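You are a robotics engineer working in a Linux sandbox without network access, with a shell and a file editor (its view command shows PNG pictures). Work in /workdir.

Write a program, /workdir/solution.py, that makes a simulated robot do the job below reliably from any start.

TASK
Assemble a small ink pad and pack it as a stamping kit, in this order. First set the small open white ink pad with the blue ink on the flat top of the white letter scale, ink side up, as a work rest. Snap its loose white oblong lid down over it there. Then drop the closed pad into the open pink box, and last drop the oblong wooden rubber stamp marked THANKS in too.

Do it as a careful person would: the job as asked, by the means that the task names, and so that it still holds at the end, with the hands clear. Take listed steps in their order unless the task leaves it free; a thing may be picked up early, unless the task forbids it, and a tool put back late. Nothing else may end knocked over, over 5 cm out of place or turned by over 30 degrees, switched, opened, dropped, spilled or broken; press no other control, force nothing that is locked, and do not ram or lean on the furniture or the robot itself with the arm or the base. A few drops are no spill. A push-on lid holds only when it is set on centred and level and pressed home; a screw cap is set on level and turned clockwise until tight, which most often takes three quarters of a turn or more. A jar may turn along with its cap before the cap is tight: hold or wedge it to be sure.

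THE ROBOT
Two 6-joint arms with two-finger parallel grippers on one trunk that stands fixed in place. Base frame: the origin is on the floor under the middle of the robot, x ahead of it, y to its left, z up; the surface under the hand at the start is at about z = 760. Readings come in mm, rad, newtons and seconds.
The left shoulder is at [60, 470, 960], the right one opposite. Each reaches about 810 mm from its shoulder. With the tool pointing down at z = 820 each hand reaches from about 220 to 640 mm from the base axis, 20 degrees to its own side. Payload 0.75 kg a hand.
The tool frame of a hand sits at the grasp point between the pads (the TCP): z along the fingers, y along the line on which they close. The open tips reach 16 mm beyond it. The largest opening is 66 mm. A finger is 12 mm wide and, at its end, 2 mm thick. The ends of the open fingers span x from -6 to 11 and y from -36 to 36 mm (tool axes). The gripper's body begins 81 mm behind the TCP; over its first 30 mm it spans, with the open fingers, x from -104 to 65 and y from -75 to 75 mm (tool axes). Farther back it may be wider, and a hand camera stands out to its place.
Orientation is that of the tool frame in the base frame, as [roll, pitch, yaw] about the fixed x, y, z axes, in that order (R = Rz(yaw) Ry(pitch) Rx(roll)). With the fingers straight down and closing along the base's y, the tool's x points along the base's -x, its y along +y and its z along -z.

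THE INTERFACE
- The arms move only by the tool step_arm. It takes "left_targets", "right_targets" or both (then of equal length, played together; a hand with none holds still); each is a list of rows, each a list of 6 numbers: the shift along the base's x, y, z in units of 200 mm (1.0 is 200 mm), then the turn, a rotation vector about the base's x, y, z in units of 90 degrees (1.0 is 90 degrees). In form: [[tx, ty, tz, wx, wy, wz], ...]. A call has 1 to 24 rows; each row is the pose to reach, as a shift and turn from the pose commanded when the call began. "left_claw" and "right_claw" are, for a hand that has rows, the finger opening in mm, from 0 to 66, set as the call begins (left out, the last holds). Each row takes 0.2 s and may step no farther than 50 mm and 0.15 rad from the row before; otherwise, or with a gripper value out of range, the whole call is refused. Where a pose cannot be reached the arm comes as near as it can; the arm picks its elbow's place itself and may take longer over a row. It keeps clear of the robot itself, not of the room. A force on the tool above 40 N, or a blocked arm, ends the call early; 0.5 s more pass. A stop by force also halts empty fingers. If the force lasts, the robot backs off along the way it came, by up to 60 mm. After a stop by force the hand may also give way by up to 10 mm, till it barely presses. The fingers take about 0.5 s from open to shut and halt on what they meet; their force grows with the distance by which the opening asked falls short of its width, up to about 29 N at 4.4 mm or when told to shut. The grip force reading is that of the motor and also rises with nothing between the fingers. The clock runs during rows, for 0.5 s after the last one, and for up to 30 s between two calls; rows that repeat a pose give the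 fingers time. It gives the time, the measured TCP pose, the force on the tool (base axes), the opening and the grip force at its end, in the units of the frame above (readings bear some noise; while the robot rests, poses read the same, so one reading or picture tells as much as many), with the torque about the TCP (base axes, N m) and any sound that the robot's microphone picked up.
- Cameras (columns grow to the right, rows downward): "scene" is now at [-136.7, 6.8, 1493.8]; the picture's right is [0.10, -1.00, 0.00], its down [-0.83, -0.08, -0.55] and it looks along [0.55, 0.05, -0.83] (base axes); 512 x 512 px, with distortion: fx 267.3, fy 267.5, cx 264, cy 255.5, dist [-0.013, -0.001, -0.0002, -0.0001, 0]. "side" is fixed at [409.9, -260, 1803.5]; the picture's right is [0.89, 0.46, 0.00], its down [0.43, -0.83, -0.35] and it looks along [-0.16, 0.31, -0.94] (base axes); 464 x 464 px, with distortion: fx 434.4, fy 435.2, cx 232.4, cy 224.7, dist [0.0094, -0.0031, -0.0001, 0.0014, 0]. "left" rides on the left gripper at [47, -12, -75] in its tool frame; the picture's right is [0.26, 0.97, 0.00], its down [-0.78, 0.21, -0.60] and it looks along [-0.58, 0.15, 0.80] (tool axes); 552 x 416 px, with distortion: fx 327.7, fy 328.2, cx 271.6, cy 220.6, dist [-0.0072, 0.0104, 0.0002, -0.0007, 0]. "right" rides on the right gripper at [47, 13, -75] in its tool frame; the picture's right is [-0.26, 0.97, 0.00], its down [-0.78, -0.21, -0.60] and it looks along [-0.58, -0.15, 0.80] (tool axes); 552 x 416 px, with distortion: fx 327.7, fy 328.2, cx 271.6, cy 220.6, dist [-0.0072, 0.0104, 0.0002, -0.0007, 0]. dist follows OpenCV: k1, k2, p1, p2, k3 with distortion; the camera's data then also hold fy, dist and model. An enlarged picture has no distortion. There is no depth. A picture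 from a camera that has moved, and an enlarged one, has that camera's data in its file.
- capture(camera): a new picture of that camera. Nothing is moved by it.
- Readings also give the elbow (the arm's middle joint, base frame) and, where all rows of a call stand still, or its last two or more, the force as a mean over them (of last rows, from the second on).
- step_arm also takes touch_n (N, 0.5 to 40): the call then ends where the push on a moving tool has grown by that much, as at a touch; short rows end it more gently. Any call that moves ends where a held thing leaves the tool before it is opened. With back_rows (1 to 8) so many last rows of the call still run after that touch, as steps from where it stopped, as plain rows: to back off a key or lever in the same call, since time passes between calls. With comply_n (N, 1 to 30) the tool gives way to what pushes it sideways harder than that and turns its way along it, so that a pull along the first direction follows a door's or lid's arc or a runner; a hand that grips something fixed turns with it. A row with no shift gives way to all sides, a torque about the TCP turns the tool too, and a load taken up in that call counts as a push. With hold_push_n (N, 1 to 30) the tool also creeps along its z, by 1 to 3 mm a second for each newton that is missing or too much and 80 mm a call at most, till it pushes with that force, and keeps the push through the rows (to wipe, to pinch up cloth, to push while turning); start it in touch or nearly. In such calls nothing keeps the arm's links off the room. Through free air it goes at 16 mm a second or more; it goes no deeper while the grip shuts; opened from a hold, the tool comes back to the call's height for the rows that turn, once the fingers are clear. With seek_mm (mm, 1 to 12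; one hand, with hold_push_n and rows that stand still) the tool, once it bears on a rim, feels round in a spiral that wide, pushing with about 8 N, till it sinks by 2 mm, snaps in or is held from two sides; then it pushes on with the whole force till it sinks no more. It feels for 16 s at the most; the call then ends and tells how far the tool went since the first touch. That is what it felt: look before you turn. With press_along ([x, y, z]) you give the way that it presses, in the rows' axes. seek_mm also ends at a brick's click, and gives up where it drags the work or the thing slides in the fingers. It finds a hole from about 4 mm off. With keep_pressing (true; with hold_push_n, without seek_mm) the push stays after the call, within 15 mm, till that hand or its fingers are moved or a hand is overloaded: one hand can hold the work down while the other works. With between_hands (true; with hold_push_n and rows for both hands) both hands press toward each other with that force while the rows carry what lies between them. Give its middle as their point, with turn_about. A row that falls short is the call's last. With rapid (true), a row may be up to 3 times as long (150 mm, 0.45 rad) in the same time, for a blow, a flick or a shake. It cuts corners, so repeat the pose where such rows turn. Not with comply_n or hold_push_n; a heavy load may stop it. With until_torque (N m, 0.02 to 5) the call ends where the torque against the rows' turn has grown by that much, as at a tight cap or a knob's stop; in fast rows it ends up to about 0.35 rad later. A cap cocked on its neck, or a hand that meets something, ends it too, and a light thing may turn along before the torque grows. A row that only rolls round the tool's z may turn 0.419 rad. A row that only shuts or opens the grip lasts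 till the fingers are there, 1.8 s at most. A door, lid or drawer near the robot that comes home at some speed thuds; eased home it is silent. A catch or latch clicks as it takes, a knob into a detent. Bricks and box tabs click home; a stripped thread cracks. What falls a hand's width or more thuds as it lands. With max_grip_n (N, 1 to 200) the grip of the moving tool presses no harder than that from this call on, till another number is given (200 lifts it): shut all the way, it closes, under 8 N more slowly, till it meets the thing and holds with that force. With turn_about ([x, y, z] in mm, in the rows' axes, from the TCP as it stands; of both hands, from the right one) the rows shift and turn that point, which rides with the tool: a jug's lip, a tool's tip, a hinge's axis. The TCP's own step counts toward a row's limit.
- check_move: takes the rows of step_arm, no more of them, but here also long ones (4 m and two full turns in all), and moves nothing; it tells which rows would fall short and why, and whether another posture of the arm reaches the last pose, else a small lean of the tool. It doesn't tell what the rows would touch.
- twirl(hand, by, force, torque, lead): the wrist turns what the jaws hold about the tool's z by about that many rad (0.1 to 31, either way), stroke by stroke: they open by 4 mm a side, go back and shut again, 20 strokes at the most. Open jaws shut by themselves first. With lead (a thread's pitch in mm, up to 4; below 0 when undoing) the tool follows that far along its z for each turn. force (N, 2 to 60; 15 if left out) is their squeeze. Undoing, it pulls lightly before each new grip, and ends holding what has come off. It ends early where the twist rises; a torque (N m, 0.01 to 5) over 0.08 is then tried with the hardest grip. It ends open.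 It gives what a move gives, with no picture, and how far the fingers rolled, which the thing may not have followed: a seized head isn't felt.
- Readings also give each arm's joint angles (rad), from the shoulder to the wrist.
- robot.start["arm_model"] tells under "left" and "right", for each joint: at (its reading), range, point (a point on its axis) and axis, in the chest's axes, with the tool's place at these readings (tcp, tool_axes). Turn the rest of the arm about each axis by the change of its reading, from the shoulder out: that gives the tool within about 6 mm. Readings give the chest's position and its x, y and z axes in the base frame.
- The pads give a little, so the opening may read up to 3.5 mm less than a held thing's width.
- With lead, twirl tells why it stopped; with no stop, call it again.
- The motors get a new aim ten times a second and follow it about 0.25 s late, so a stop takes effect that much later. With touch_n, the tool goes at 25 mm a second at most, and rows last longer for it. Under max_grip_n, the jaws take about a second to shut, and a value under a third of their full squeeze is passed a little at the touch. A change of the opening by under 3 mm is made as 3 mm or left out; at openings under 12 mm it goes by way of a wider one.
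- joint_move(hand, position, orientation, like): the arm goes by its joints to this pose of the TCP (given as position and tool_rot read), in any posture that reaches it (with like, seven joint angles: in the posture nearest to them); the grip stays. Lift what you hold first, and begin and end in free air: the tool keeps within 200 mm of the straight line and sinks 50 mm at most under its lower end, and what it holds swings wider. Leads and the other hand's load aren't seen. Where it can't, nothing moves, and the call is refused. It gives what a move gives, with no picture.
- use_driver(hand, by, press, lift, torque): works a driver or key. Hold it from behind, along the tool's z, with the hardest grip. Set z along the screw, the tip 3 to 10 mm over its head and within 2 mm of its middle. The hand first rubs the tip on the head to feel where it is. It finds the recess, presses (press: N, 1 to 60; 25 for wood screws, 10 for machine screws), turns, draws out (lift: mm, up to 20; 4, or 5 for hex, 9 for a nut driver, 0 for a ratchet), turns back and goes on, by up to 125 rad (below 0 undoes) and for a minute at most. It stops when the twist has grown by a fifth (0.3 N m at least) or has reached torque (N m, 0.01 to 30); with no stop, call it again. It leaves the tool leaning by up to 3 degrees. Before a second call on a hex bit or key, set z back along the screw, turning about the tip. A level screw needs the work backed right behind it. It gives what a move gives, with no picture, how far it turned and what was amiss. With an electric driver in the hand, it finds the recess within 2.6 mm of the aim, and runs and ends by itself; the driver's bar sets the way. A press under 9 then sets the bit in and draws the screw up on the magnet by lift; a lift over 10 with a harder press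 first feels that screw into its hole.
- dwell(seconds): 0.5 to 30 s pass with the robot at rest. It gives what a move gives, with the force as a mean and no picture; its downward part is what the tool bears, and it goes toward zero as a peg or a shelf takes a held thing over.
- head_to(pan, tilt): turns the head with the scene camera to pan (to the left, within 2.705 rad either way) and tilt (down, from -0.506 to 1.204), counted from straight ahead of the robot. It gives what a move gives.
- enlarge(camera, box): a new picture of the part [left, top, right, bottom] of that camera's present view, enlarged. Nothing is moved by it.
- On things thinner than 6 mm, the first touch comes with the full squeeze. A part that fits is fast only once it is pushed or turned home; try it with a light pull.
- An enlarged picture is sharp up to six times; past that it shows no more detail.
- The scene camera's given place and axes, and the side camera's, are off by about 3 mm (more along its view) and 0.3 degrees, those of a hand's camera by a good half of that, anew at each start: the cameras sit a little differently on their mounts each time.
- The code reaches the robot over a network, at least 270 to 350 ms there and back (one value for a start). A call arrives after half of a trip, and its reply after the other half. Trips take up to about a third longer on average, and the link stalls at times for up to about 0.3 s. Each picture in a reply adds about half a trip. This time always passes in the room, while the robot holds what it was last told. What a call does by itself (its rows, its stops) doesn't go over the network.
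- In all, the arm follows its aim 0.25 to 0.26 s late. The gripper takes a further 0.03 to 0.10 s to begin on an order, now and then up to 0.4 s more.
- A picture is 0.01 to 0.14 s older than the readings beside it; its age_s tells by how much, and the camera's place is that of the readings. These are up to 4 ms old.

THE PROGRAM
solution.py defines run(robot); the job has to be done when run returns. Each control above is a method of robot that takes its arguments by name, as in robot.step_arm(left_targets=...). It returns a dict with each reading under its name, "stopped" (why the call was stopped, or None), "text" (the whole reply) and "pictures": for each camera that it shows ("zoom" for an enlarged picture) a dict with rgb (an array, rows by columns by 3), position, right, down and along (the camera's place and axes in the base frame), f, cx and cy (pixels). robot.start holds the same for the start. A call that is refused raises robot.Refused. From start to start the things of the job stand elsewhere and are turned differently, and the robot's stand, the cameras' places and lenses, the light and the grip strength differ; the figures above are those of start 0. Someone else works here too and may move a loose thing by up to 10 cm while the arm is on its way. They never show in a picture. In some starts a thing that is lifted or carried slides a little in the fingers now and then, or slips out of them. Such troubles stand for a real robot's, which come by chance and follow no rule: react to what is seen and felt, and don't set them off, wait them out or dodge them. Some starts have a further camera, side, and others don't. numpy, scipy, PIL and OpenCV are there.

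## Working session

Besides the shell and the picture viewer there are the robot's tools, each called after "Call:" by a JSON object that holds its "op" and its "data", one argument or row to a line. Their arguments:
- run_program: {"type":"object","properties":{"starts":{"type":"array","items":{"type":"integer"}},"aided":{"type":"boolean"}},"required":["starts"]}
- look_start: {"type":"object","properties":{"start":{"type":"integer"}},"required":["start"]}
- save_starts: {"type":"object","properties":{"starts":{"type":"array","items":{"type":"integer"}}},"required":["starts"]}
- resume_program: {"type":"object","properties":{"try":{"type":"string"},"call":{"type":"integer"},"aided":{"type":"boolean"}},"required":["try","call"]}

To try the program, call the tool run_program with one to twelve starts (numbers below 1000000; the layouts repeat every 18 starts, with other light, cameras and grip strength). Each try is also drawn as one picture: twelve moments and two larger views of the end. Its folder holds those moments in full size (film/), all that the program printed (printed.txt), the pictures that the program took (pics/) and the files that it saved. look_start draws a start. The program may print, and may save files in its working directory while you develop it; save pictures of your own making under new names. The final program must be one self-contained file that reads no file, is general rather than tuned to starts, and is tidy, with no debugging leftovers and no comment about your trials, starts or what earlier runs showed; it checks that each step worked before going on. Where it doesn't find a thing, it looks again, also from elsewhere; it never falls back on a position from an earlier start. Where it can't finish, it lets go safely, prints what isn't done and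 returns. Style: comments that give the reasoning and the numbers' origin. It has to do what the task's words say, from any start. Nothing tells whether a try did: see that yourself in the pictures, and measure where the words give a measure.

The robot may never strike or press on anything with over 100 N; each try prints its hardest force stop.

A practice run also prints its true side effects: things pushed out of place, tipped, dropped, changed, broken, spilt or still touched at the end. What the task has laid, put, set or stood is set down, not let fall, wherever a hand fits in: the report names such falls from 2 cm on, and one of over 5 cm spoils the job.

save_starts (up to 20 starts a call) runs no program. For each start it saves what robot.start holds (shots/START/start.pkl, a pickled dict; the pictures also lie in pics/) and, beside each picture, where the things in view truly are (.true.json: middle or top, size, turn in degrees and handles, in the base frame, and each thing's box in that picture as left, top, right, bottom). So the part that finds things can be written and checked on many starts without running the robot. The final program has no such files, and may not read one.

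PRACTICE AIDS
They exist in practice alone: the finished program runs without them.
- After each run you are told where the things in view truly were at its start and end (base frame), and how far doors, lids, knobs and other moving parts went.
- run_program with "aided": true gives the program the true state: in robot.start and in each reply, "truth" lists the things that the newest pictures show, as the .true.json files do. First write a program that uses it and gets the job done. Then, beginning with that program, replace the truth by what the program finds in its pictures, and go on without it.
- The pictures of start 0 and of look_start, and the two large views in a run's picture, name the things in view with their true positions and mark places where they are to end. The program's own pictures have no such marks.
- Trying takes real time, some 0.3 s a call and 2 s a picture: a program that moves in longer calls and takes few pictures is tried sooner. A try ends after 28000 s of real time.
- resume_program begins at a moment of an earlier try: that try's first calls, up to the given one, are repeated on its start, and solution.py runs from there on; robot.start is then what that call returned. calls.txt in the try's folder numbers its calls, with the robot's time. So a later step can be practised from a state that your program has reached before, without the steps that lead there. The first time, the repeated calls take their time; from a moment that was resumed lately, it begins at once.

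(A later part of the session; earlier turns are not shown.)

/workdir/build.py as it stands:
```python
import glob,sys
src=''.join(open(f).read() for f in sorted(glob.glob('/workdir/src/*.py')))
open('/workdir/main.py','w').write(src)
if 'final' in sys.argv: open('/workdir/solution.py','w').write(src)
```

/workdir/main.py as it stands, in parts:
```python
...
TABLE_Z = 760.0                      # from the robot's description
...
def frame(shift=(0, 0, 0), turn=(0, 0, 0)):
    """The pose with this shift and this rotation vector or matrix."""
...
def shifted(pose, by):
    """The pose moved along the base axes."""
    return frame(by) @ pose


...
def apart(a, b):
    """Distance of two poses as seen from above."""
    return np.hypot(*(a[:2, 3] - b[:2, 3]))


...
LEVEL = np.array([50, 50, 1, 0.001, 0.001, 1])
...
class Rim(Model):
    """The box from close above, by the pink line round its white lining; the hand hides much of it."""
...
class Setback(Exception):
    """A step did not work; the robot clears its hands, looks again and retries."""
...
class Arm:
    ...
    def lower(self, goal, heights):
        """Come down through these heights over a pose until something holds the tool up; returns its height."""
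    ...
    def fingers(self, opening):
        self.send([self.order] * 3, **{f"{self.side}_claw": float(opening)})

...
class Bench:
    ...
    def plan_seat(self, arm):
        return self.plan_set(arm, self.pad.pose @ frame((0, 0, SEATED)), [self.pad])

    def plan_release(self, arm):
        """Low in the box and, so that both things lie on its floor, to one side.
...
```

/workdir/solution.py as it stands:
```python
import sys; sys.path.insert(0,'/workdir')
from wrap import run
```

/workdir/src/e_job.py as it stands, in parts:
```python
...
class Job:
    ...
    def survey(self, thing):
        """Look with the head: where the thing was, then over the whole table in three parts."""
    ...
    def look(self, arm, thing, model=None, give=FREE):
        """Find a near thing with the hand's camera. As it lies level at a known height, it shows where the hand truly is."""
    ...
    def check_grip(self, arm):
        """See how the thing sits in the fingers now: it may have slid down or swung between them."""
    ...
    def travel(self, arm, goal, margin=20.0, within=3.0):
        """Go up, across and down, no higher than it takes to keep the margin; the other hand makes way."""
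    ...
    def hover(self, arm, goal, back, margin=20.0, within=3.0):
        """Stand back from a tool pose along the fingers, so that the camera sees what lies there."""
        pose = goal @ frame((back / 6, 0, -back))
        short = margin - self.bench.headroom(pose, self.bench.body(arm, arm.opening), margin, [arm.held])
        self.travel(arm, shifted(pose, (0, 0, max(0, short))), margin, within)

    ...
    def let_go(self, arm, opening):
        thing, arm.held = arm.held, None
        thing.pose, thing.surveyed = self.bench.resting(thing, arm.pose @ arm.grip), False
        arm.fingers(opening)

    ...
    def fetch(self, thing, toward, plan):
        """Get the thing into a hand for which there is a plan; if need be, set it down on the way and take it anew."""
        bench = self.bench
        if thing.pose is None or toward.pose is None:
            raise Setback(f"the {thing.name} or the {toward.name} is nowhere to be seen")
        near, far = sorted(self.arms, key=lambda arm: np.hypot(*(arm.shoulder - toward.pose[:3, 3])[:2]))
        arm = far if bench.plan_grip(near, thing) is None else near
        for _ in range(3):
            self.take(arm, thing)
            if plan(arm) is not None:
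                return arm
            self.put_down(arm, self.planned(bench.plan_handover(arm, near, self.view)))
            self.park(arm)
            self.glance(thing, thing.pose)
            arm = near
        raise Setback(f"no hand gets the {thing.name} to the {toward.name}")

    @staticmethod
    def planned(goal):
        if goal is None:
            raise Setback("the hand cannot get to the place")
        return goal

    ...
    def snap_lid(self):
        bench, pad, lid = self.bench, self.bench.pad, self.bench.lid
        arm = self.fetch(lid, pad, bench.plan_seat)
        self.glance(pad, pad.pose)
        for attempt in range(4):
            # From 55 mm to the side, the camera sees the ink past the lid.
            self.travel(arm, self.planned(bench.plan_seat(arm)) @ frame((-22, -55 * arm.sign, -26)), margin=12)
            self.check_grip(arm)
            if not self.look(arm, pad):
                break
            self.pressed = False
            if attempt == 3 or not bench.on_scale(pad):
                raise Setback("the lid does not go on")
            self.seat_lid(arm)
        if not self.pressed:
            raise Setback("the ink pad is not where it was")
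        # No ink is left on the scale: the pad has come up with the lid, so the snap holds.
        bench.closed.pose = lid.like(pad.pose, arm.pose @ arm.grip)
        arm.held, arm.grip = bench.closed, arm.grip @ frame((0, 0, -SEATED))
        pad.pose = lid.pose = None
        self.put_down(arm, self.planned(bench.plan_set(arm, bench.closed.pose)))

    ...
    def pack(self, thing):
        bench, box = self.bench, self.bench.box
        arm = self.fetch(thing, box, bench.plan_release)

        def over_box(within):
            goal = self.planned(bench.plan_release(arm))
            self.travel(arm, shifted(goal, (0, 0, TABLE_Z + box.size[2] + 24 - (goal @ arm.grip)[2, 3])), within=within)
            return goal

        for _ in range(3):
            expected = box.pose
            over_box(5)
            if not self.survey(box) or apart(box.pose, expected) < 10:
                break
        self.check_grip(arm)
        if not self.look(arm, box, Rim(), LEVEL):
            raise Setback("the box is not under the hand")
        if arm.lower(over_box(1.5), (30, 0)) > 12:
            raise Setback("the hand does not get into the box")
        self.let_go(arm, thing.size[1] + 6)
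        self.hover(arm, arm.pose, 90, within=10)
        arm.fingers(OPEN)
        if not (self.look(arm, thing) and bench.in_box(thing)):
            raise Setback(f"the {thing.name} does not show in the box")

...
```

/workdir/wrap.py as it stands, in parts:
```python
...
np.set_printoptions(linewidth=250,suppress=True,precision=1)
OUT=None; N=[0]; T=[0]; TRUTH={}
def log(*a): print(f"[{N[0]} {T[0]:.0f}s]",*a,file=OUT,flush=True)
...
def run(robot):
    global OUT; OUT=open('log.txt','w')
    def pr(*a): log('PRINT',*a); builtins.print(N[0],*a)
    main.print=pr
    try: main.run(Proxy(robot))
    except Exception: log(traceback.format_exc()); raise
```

```bash
cd /workdir && cut -c1-190 runs/017_start0/log.txt
```

```text
[0 0s] CLEAR_HANDS
[2 3s] PARK right
[3 5s] PARK left
[8 9s]  glance box True [384.3 -93.3 760. ] y-46.4 t0.0 TRUE [378.0, -95.0] z760.0 y-136.0 t0
[10 9s]  glance scale True [374.1 174.3 760. ] y-0.1 t0.0 TRUE [370.0, 170.0] z760.0 y-90.0 t0
[13 9s]  glance ink pad True [348.8 457.6 760. ] y-11.4 t0.0 TRUE [345.0, 450.0] z760.0 y-101.0 t0
[15 9s]  glance lid True [466.2  43.3 760. ] y-0.1 t0.0 
[19 9s]  glance stamp True [ 381.9 -282.4  760. ] y-78.2 t0.0 TRUE [376.0, -282.0] z760.0 y102.0 t0
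[19 9s] REST_PAD
[19 9s] TAKE left ink pad
[20 21s]   fingers 54.0 53.9 0.0
[21 27s]   move l 1 [340.8 459.2 847. ] [-1.1 -0.2  0.5][-0.   0.4  0.1] F [-1. -2.  6.] s294
[22 27s]   mount True [ 0.9  0.6 -3. ]
[23 27s]  look ink pad True 1 [348.8 457.6 760. ] y-11.4 t0.0 err [ 3.1  6.9 -1.2][-2.1 -1.6  2.3] sh [1.0, 1.0] TRUE [345.0, 450.0] z760.0 y-101.0 t0
[24 30s]   move l 1 [348.9 457.5 797. ] [ 1.3 -0.6 -0.2][-0.1 -0.2  0.2] F [-9.  2.  4.] s291
[25 30s]  look ink pad True 1 [349.2 456.3 760. ] y-11.7 t0.0 err [ 3.3  6.8 -0.5][-2.  -1.4  2.3] sh [1.0, 1.0] TRUE [345.0, 450.0] z760.0 y-101.0 t0
[26 32s]   move l 1 [352.6 455.6 792. ] [ 0.2 -1.1 -0.3][ 0.1 -0.1 -0.1] F [-9.  1.  5.] s295
[28 35s]   lower 2 (4, 0) [ 0.6  1.  -0.1][ 0.1 -0.1  0.3] F [-1. -0.  3.]
[29 37s]   fingers 0 38.0 28.9
[30 37s]  glance scale True [374.1 174.3 760. ] y-0.0 t0.0 TRUE [370.0, 170.0] z760.0 y-90.0 t0
[30 37s] PUT_DOWN left 
[32 44s]   move l 2 [395.7 172.4 814.9] [0.8 0.4 0.5][-0.4 -0.2 -0.1] F [-10.  10.   1.] s452
[33 44s]  grip ink pad [-0.4  1.  -0.3][ 0.1  0.1 -0.1] [ 3.5 -0.1 16.6] sh [1.0, 1.0] [393.9 175.  798.8] y-41.7 t0.4 TRUE [385.0, 172.0] z799.0 y-132.0 t1
[36 49s]   lower 3 (6, 1, -4) [ 0.7 -0.  -0.3][ 0.  -0.2 -0.2] F [ 0.  1. 14.]
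[37 51s]   fingers 54.0 53.4 0.1
[38 53s]   move l 1 [390.6 179.3 843.3] [-0.6  1.  -0.6][ 0.1  0.3 -0.2] F [ 11. -10.  -6.] s447
[39 53s]  look ink pad True 1 [393.7 174.9 778. ] y-41.6 t0.0 err [ 3.1  7.  -0.5][-2.2 -1.5  2.3] sh [1.0, 1.0] TRUE [384.0, 171.0] z778.0 y-132.0 t0
[39 53s] SNAP_LID
[39 53s] TAKE left lid
[40 55s]   fingers 54.0 53.9 0.1
[42 62s]   move l 2 [442.6  43.4 859.1] [-0.   0.5  0.4][ 0.2 -0.   0.1] F [-12.  18.  -0.] s545
[43 62s]  look lid True 1 [466.2  43.3 760. ] y-0.1 t0.0 err [-0.1  6.1 -2.1][-2.4 -0.8  0.8] sh [1.0, 0.72] TRUE [460.0, 40.0] z760.0 y-90.0 t0
[47 69s]   move l 4 [464.4  43.3 802. ] [-0.6  0.7 -0.9][ 0.2  0.1 -0. ] F [ 3. -3.  5.] s552
[48 69s]  look lid True 1 [465.2  42.7 760. ] y-0.3 t0.0 err [-0.1  6.1 -1.8][-2.3 -0.8  0.8] sh [1.0, 1.0] TRUE [460.0, 40.0] z760.0 y-90.0 t0
[49 71s]   move l 1 [468.5  42.7 790.8] [-0.4  0.3 -0.1][0.3 0.3 0.3] F [-14.  16.   4.] s555
[51 73s]   lower 2 (4, 0) [ 1.2 -2.5  3.3][-0.6 -0.2 -0.3] F [-0. -0.  5.]
[52 75s]   fingers 0 38.0 29.5
[53 75s]  glance ink pad True [389.3 176.1 778. ] y-41.9 t0.0 TRUE [384.0, 171.0] z778.0 y-132.0 t0
[56 85s]   move l 3 [367.1 119.  836.9] [ 0.5 -0.   0.9][-0.1 -0.2 -0.4] F [ 2. -2.  3.] s416
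[57 85s]  grip lid [ 0.2 -2.7 -0.7][ 0.2 -0.1  0.3] [14.1 -0.  17.8] sh [1.0, 1.0] [361.2 124.5 816.8] y-42.6 t0.3 TRUE [357.0, 121.0] z818.0 y-131.0 t1
[58 85s]  look ink pad True 1 [389.3 176.1 778. ] y-41.9 t0.0 err [-1.7  7.8  0. ][-1.9 -0.8  2.4] sh [0.88, 0.88] TRUE [384.0, 171.0] z778.0 y-132.0 t0
[58 85s] SEAT_LID left
[59 90s]   move l 1 [395.8 170.5 824.6] [ 0.5 -2.3  0.9][ 0.  -0.2  0.1] F [ 10. -10.  -6.] s398
[60 90s]  grip lid [ 0. -0.  0.][ 0.1 -0.  -0. ] [14.1 -0.  17.8] sh [1.0, 1.0] [389.9 173.7 804.4] y-41.9 t0.2 TRUE [387.0, 168.0] z805.0 y-132.0 t1
[64 96s]   move l 4 [395.8 170.5 816.6] [ 1.7 -0.9  2.1][-0.2 -0.5 -0. ] F [ 3. -4. -7.] s397
[66 99s]   lower 2 (5, 1) [-0.2 -0.8  1.4][0.1 0.  0.1] F [2. 0. 6.]
[67 100s]   press [-1.  -0.1 -0.5][-0.1  0.3  0. ] F [ 4. -4.  9.]
[68 102s]    ! heard: snap
[68 102s]   press [-1.3  1.1 -1. ][-0.   0.4  0. ] F [ 4. -4. 14.]
[70 106s]   move l 2 [369.6 120.4 836.1] [-1.1  0.5 -0.8][0.3 0.4 0. ] F [-8. 10.  2.] s417
[71 106s]  grip lid [-0.  0. -0.][-0.1 -0.  -0. ] [14.1 -0.  17.7] sh [1.0, 1.0] [361.8 126.5 814.4] y-41.9 t0.5 TRUE [357.0, 121.0] z815.0 y-132.0 t0
[73 106s]  look ink pad False 2 [389.3 176.1 778. ] y-41.9 t0.0 err [-1.7  7.8  0. ][-1.9 -0.8  2.4] sh [0.38, 0.0] TRUE [358.0, 121.0] z808.0 y-133.0 t0
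[73 106s] PUT_DOWN left 
[74 110s]   move l 1 [395.8 170.5 824.5] [ 1.5 -0.4 -0.4][ 0.2 -0.1 -0.1] F [ 10. -11.  -4.] s399
[75 110s]  grip closed pad [ 0. -0. -0.][ 0.   0.1 -0. ] [15.6  0.  23.1] sh [1.0, 1.0] [390.8 175.8 797.6] y-42.0 t0.2 TRUE [388.0, 170.0] z804.0 y-132.0 t1
[78 115s]   lower 3 (6, 1, -4) [ 2.6 -2.5  0.4][-0.8 -0.6 -0.1] F [-2.  4.  8.]
[79 117s]   fingers 54.0 53.9 0.0
[80 119s]   move l 1 [381.4 182.8 849.2] [-1.2 -0.1  0.5][-0.2  0.1 -0.2] F [ 6. -5. -7.] s381
[81 119s]  look closed pad True 1 [392.7 174.2 778. ] y-41.8 t0.0 err [-2.3  7.7 -0. ][-1.8 -1.3  2.4] sh [1.0, 1.0] TRUE [389.0, 168.0] z784.0 y-132.0 t0
[81 119s] PACK closed pad
[81 119s] TAKE left closed pad
[82 121s]   fingers 54.0 53.9 0.0
[83 125s]   move l 1 [386.6 179.6 867. ] [-0.1  0.6 -0.2][ 0.2 -0.   0.1] F [-11.  12.  -1.] s450
[84 125s]  look closed pad True 1 [395.2 177.4 778. ] y-41.3 t0.0 err [-2.6  8.3 -1.6][-2.2 -1.5  2.4] sh [1.0, 0.42] TRUE [389.0, 168.0] z784.0 y-132.0 t0
[85 127s]   move l 1 [395.3 177.3 817. ] [ 1.2 -0.4  0.8][-0.1 -0.2 -0. ] F [-9.  8.  4.] s449
[86 127s]  look closed pad True 1 [394.3 176.8 778. ] y-41.5 t0.0 err [-2.6  8.3 -1.4][-2.1 -1.5  2.4] sh [1.0, 1.0] TRUE [389.0, 168.0] z784.0 y-132.0 t0
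[87 130s]   move l 1 [396.9 174.5 814.6] [ 0.6 -0.2 -0.1][ 0.1 -0.2  0. ] F [-10.  11.   2.] s451
[89 132s]   lower 2 (4, 0) [ 1.1 -0.3  0.1][0.  0.1 0. ] F [ 1. -1.  5.]
[90 134s]   fingers 0 38.3 28.7
[90 134s] PUT_DOWN left 
[91 139s]   move l 1 [279.7  35.5 799.1] [0.3 0.1 0.8][-0.3  0.2  0.5] F [ 2. -2.  5.] s489
[92 139s]  grip closed pad [ 0.3  0.4 -0.3][-0.1  0.   0.1] [ 4.7 -0.1 18.8] sh [1.0, 1.0] [280.6  40.2 781.1] y-99.7 t0.3 TRUE [272.0, 33.0] z786.0 y170.0 t0
[95 144s]   lower 3 (6, 1, -4) [ 0.6 -2.   0.6][-0.4 -0.2 -0.2] F [ 3. -8. 14.]
[96 146s]   fingers 54.0 54.2 0.0
[97 148s]   move l 1 [280.9  42.5 825. ] [ 0.7 -0.2 -1.5][-0.  -0.1  0. ] F [  7. -16.  -6.] s485
[98 148s]  look closed pad True 1 [281.8  38.1 760. ] y-100.0 t0.0 err [-2.6  8.5 -2. ][-2.4 -1.4  2.4] sh [1.0, 1.0] TRUE [272.0, 31.0] z766.0 y169.0 t0
[98 148s] PARK left
[100 158s]   move l 2 [ 283.5  420.  1046. ] [-1.4  0.2 -0.4][ 0.   0.5 -0.1] F [ 2. -2. -8.] s366
[102 159s]  glance closed pad True [276.6  34.4 760. ] y-100.6 t0.0 
[102 159s] TAKE right closed pad
[103 162s]   fingers 54.0 53.9 0.1
[105 171s]   move r 2 [272.9  14.7 847. ] [-0.3  0.3  2. ][-0.1  0.1  0.3] F [1. 2. 6.] s510
[106 171s]   mount True [-1.5  0.7 -2.7]
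[107 171s]  look closed pad True 1 [276.6  34.4 760. ] y-100.6 t0.0 err [ 5.9  0.3 -1. ][ 1.7 -1.5 -1.1] sh [1.0, 0.72] TRUE [272.0, 31.0] z766.0 y169.0 t0
[108 175s]   move r 1 [275.8  29.7 798.7] [ 0.1 -0.2  0.2][ 0.2 -0.2 -0.1] F [ -6. -17.   3.] s518
[109 175s]  look closed pad True 1 [276.2  34.2 760. ] y-100.6 t0.0 err [ 5.9  0.3 -0.7][ 1.7 -1.6 -1.1] sh [1.0, 1.0] TRUE [272.0, 31.0] z766.0 y169.0 t0
[110 177s]   move r 1 [276.   33.  796.8] [-0.   0.8 -0.1][ 0.2 -0.  -0.1] F [ -7. -17.   3.] s521
[112 179s]   lower 2 (4, 0) [0.4 0.7 0.8][ 0.1  0.  -0.1] F [ -5. -13.   5.]
[113 181s]   fingers 0 38.3 28.9
[114 187s]   move r 1 [375.1 -80.6 900.4] [-1.2 -0.9 -3.1][-0.3  0.1  0. ] F [15. 16. -2.] s487
[115 187s]  glance box True [384.2 -93.3 760. ] y-46.4 t0.0 TRUE [378.0, -95.0] z760.0 y-136.0 t0
[116 187s]  grip closed pad [ 0.6 -0.1 -0.2][ 0. -0.  0.] [ 5.5  0.2 19.4] sh [1.0, 1.0] [368.2 -79.6 877.9] y-136.4 t14.8 TRUE [366.0, -84.0] z881.0 y133.0 t15
[117 187s]  look box True 1 [384.2 -93.3 760. ] y-46.4 t0.0 err [ 7.4 -2.4  1.8][ 1.7 -1.6 -1.5] sh [0.24] TRUE [378.0, -95.0] z760.0 y-136.0 t0
[118 191s]   move r 1 [375.4 -80.1 900.3] [ 0.  -0.9 -0.1][-0.1 -0.1 -0.2] F [15. 13. -2.] s487
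[120 194s]   lower 2 (30, 0) [0.1 0.5 2. ][0.1 0.1 0.3] F [2. 1. 6.]
[121 197s]   fingers 45.0 45.2 0.0
[122 200s]   move r 1 [ 371.3 -115.1  896.3] [ 0.5  0.5 -0.2][0.  0.1 0.2] F [14. 14. -2.] s460
[123 201s]   fingers 54.0 54.2 0.1
[124 201s]  look closed pad True 1 [369.8 -76.3 764. ] y-136.5 t0.0 err [ 7.2 -1.5  1. ][ 1.3 -1.7 -1.5] sh [1.0, 1.0] TRUE [363.0, -79.0] z770.0 y134.0 t0
[124 201s] PACK stamp
[124 201s] TAKE right stamp
[125 204s]   fingers 54.0 54.2 0.0
[127 211s]   move r 2 [ 383.6 -290.4  855. ] [ 0.4 -0.1  0.8][ 0.1  0.  -0.1] F [1. 2. 6.] s382
[128 211s]  look stamp True 1 [ 381.9 -282.4  760. ] y-78.2 t0.0 err [ 5.6 -1.4 -0.7][ 2.3 -1.  -1.6] sh [1.0, 1.0] TRUE [376.0, -282.0] z760.0 y102.0 t0
[129 213s]   move r 1 [ 381.9 -282.2  805. ] [-0.4 -0.  -0. ][-0.1 -0.  -0.2] F [2. 0. 6.] s375
[130 213s]  look stamp True 1 [ 381.9 -282.1  760. ] y-77.9 t0.0 err [ 5.6 -0.7 -0.8][ 1.4 -1.  -1.6] sh [1.0, 1.0] TRUE [376.0, -282.0] z760.0 y102.0 t0
[131 216s]   move r 1 [ 381.2 -278.7  804. ] [ 0.7  1.4 -0.3][ 0.3 -0.1  0.1] F [-11.  -5.   2.] s377
[133 218s]   lower 2 (4, 0) [-0.1  0.1  0. ][0.2 0.1 0.1] F [0. 1. 7.]
[134 220s]   fingers 0 32.8 29.1
[136 231s]   move r 2 [ 399.5 -104.2  905.2] [-0.6 -1.4 -0.5][0.  0.2 0.3] F [-11. -16.  -1.] s523
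[137 231s]  glance box True [384.2 -93.3 760. ] y-46.5 t0.0 TRUE [378.0, -95.0] z760.0 y-136.0 t0
[138 231s]  grip stamp [-0.6  0.3 -0.2][-0.1 -0.6  0. ] [ 3.   0.3 24.9] sh [0.94, 0.94] [ 401.  -112.1  880.5] y-136.0 t14.7 TRUE [392.0, -112.0] z875.0 y45.0 t14
[140 231s]  look box False 2 [384.2 -93.3 760. ] y-46.5 t0.0 err [ 5.6 -0.7 -0.8][ 1.4 -1.  -1.6] sh [0.08] TRUE [378.0, -95.0] z760.0 y-136.0 t0
[140 231s] PRINT Setback: the box is not under the hand
[140 231s] CLEAR_HANDS
[142 238s] PUT_DOWN right 
[144 248s]   move r 2 [ 381.5 -278.9  804.8] [-0.2 -0.5 -0.5][-0.2  0.1 -0. ] F [3. 2. 7.] s377
[145 248s]  grip stamp [ 0.  -0.   0.3][-0.   0.2 -0.1] [ 3.1  0.3 25.1] sh [1.0, 1.0] [ 381.7 -282.7  779.3] y-77.8 t0.4 TRUE [376.0, -283.0] z779.0 y102.0 t1
[148 253s]   lower 3 (6, 1, -4) [-0.2 -0.9 -0.5][-0.2  0.1 -0.1] F [-2. -0. 19.]
[149 256s]   fingers 54.0 53.9 0.0
[150 258s]   move r 1 [ 383.2 -287.9  834.7] [2.1 1.3 0.6][-0.  -0.2 -0.5] F [  2.   3. -10.] s378
[151 258s]  look stamp True 1 [ 382.4 -283.9  760. ] y-78.2 t0.0 err [ 5.8 -1.8 -0.2][ 2.2 -0.9 -1.6] sh [1.0, 1.0] TRUE [376.0, -283.0] z760.0 y102.0 t0
[151 258s] PARK right
[153 267s]   move r 2 [ 283.5 -420.  1046. ] [-1.   0.2  0. ][ 0.1  0.1 -0. ] F [ 3.  2. -8.] s366
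[154 268s] PARK left
[158 271s]  glance box True [384.3 -93.3 760. ] y-46.4 t0.0 TRUE [378.0, -95.0] z760.0 y-136.0 t0
[159 271s]  glance scale True [374.1 174.3 760. ] y-0.0 t0.0 TRUE [370.0, 170.0] z760.0 y-90.0 t0
[160 271s]  glance stamp True [ 382.5 -283.3  760. ] y-78.3 t0.0 TRUE [376.0, -283.0] z760.0 y102.0 t0
[160 271s] PACK stamp
[160 271s] TAKE right stamp
[161 275s]   fingers 54.0 53.9 0.1
[163 284s]   move r 2 [ 384.2 -291.3  855. ] [ 0.1  0.5 -0.6][0.1 0.1 0.1] F [-9. -5.  3.] s382
[164 284s]  look stamp True 1 [ 382.5 -283.3  760. ] y-78.3 t0.0 err [ 6.2 -1.4 -0.6][ 2.4 -0.9 -1.6] sh [1.0, 1.0] TRUE [376.0, -283.0] z760.0 y102.0 t0
[165 286s]   move r 1 [ 382.5 -283.2  805. ] [-0.2  0.4  0.3][0.2 0.1 0.1] F [2. 0. 6.] s375
[166 286s]  look stamp True 1 [ 382.4 -282.7  760. ] y-78.1 t0.0 err [ 6.1 -0.4 -0.6][ 1.2 -1.  -1.6] sh [1.0, 1.0] TRUE [376.0, -283.0] z760.0 y102.0 t0
[167 288s]   move r 1 [ 381.7 -279.3  804. ] [ 1.1 -0.4 -0.2][-0.1 -0.1  0.2] F [-8. -5.  5.] s377
[169 291s]   lower 2 (4, 0) [-0.5  0.4  0.4][ 0.1 -0.2 -0.1] F [2. 1. 6.]
[170 293s]   fingers 0 32.8 29.3
[172 305s]   move r 2 [ 398.1 -101.9  905.8] [-0.6 -0.3 -0.4][-0.1 -0.1 -0. ] F [-12. -15.  -1.] s523
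[173 305s]  glance box True [384.2 -93.3 760. ] y-46.5 t0.0 TRUE [378.0, -95.0] z760.0 y-136.0 t0
[174 305s]  grip stamp [-0.6  0.7 -0.9][ 0.  -0.5 -0.1] [ 3.5  0.3 24.5] sh [0.93, 0.93] [ 398.1 -107.8  881.3] y-136.3 t11.1 TRUE [389.0, -108.0] z878.0 y44.0 t10
[175 305s]  look box True 1 [384.2 -93.3 760. ] y-46.5 t0.0 err [ 6.2  0.9 -1.7][ 1.2 -1.  -1. ] sh [0.27] TRUE [378.0, -95.0] z760.0 y-136.0 t0
[176 310s]   move r 1 [ 399.8 -104.5  904.7] [-0.2  0.5 -0.3][0.1 0.2 0. ] F [-11. -16.  -3.] s525
[178 313s]   lower 2 (30, 0) [-0.3  0.1  0.4][-0.2  0.1 -0.2] F [1. 1. 5.]
[179 315s]   fingers 40.0 40.0 0.0
[180 317s]   move r 1 [372.9 -96.3 893.1] [-0.   0.5 -1. ][-0.1 -0.1 -0.1] F [12. 15. -4.] s514
[181 319s]   fingers 54.0 53.9 0.1
[182 319s]  look stamp True 1 [ 403.3 -113.4  764. ] y-134.5 t0.0 err [ 5.8 -6.6 -0.2][ 4.5 -1.2 -1. ] sh [1.0, 1.0] TRUE [395.0, -116.0] z764.0 y46.0 t0
[182 319s] CLEAR_HANDS
[184 323s] PARK right
[186 331s]   move r 2 [ 283.5 -420.  1046. ] [-0.4  0.8  0.5][ 0.2 -0.3  0.1] F [12.  5.  4.] s366
[187 332s] PARK left
[188 333s] PRINT Done.
```

View /workdir/runs/017_start0/film.png

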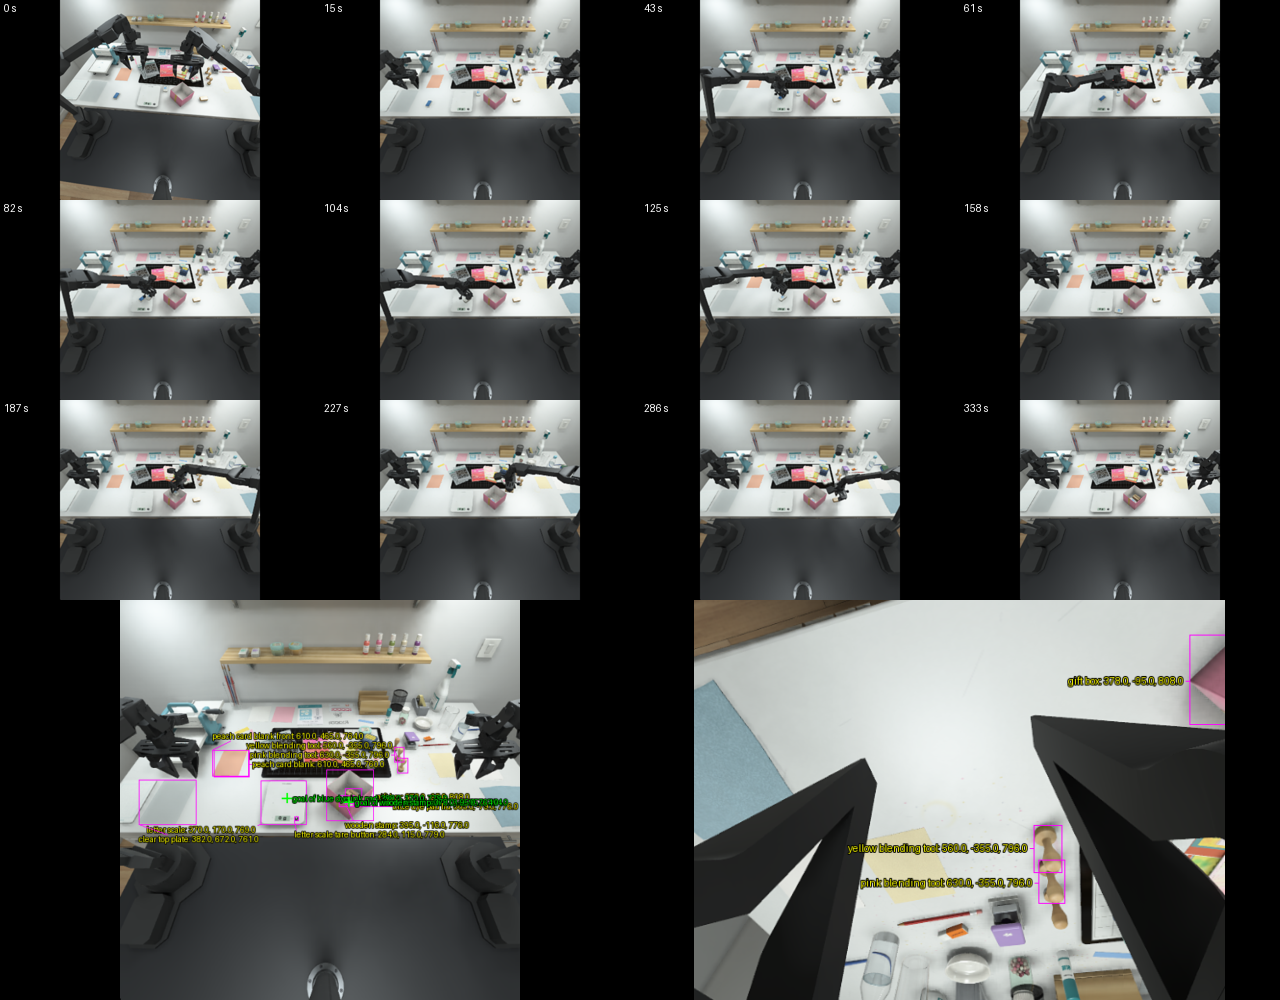

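```bash
cd /workdir && cp solution.py /tmp/wrap_solution.py && ls runs/017_start0/pics/*.png | xargs -n1 basename | tr '\n' ' '; grep -n "enlarge\|capture" runs/017_start0/calls.txt | awk '{printf "%s:%s ", $1,$4}' | sed 's/[0-9]*://1' | cut -c1-1500
```

```text
000_left.png 000_right.png 000_scene.png 000_side.png 007_scene.png 008_zoom.png 009_zoom.png 010_zoom.png 011_zoom.png 012_zoom.png 013_zoom.png 014_zoom.png 016_zoom.png 017_zoom.png 018_zoom.png 019_zoom.png 020_zoom.png 021_zoom.png 026_left.png 027_zoom.png 029_zoom.png 035_zoom.png 039_zoom.png 046_zoom.png 052_zoom.png 058_zoom.png 064_zoom.png 069_zoom.png 070_zoom.png 073_zoom.png 087_zoom.png 088_zoom.png 089_left.png 092_zoom.png 099_zoom.png 103_zoom.png 105_zoom.png 113_zoom.png 120_zoom.png 125_zoom.png 130_right.png 131_zoom.png 133_zoom.png 141_zoom.png 142_zoom.png 143_zoom.png 151_zoom.png 156_zoom.png 158_zoom.png 166_zoom.png 167_zoom.png 168_zoom.png 169_right.png 175_zoom.png 182_zoom.png 188_scene.png 189_zoom.png 190_zoom.png 191_zoom.png 195_zoom.png 198_zoom.png 206_zoom.png 207_zoom.png 208_zoom.png 215_zoom.png 6:capture 7:7:enlarge 8:8:enlarge 9:9:enlarge 10:10:enlarge 11:11:enlarge 12:12:enlarge 13:13:enlarge 14:14:enlarge 15:15:enlarge 16:16:enlarge 17:17:enlarge 18:18:enlarge 19:19:enlarge 22:22:capture 23:23:enlarge 25:25:enlarge 30:30:enlarge 33:33:enlarge 39:39:enlarge 43:43:enlarge 48:48:enlarge 53:53:enlarge 57:57:enlarge 58:58:enlarge 60:60:enlarge 71:71:enlarge 72:72:enlarge 73:73:capture 75:75:enlarge 81:81:enlarge 84:84:enlarge 86:86:enlarge 92:92:enlarge 98:98:enlarge 102:102:enlarge 106:106:capture 107:107:enlarge 109:109:enlarge 115:115:enlarge 116:116:enlarge 117:117:enlarge 124:124:enlarge 128:128:enlarge 130:130:enlarge 137:137:enlarge 138:138:enlarge 139:139:enlarge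 140:140:capture 145:145:enlarge 151:151:enlarge 157:157:capture 158:158:enlarge 159:159:enlarge 160:160:enlarge 164:164:enlarge 166:166:enlarge 173:173:enlarge 174:174:enlarge 175:175:enlarge 182:182:enlarge 
```

```bash
cd /workdir && cat sheet.py; cd runs/017_start0/pics && python3 /workdir/sheet.py /workdir/pics/a.png 3 0.7 143_zoom.png 169_right.png 208_zoom.png 151_zoom.png 215_zoom.png 070_zoom.png
```

```text
import sys
from PIL import Image,ImageDraw
def sheet(files,out,cols=3,scale=1.0):
    ims=[Image.open(f).convert('RGB') for f in files]
    w=int(max(i.width for i in ims)*scale);h=int(max(i.height for i in ims)*scale)
    rows=(len(ims)+cols-1)//cols
    W=Image.new('RGB',(w*cols,h*rows))
    for k,(i,f) in enumerate(zip(ims,files)):
        if scale!=1: i=i.resize((int(i.width*scale),int(i.height*scale)),Image.LANCZOS)
        ImageDraw.Draw(i).text((3,3),'/'.join(f.split('/')[-3::2]),fill=(255,255,0))
        W.paste(i,((k%cols)*w,(k//cols)*h))
    W.save(out)
if __name__=='__main__':
    sheet(sys.argv[4:],sys.argv[1],int(sys.argv[2]),float(sys.argv[3]))
```

View /workdir/pics/a.png

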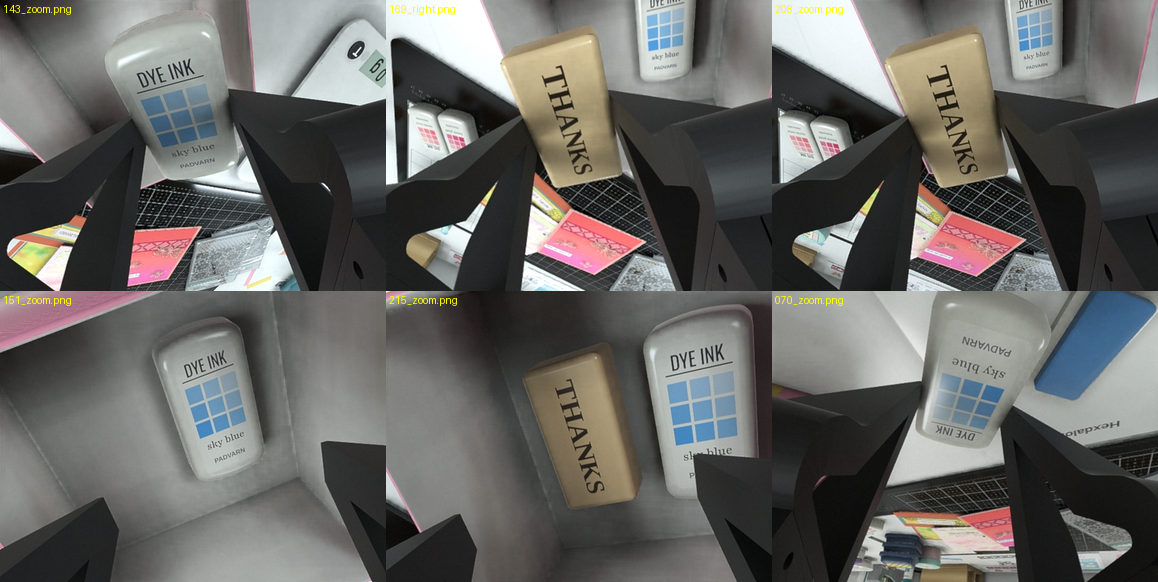

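```bash
cd /workdir && python3 - <<'EOF'
p='src/e_job.py'; s=open(p).read()
def cut(a,b,new):
    global s
    i=s.index(a); j=s.index(b,i) if b else len(s); s=s[:i]+new+s[j:]
s=s.replace("frame((back / 6, 0, -back))","frame((back / 4, 0, -back))")
cut("\n        def over_box(within):","        self.let_go(arm, thing.size[1] + 6)",'''        for _ in range(3):
            expected = box.pose
            self.hover(arm, self.planned(bench.plan_release(arm)), 130, within=6)
            there = self.survey(box)
            if apart(box.pose, expected) < 10:
                break
        if not (self.look(arm, box, Rim(), LEVEL) or there):
            raise Setback("the box is not under the hand")
        self.check_grip(arm)
        goal = self.planned(bench.plan_release(arm))
        self.travel(arm, shifted(goal, (0, 0, TABLE_Z + box.size[2] + 12 - (goal @ arm.grip)[2, 3])), margin=8, within=2)
        if arm.lower(goal, (30, 0)) > 10:
            raise Setback("the hand does not get into the box")
''')
s=s.replace('''            # From 55 mm to the side, the camera sees the ink past the lid.
            self.travel(arm, self.planned(bench.plan_seat(arm)) @ frame((-22, -55 * arm.sign, -26)), margin=12)
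''','''            # With the seat at this place in the tool's frame, the camera sees the ink past lid and fingers.
            aside = frame(arm.grip[:3, 3] - (29, 56 * arm.sign, 46))
            self.travel(arm, self.planned(bench.plan_seat(arm)) @ aside, margin=12)
''')
open(p,'w').write(s)
p='wrap.py'; s=open(p).read()
s=s.replace('''    except Exception: log(traceback.format_exc()); raise''','''    except Exception: log(traceback.format_exc()); raise
    finally: log('CPU',round(time.process_time()),'WALL',round(time.time()-T0))''').replace("OUT=None;","T0=time.time(); OUT=None;")
open(p,'w').write(s)
EOF
python3 build.py; python3 -c "import wrap"
```

```text
(no output)
```

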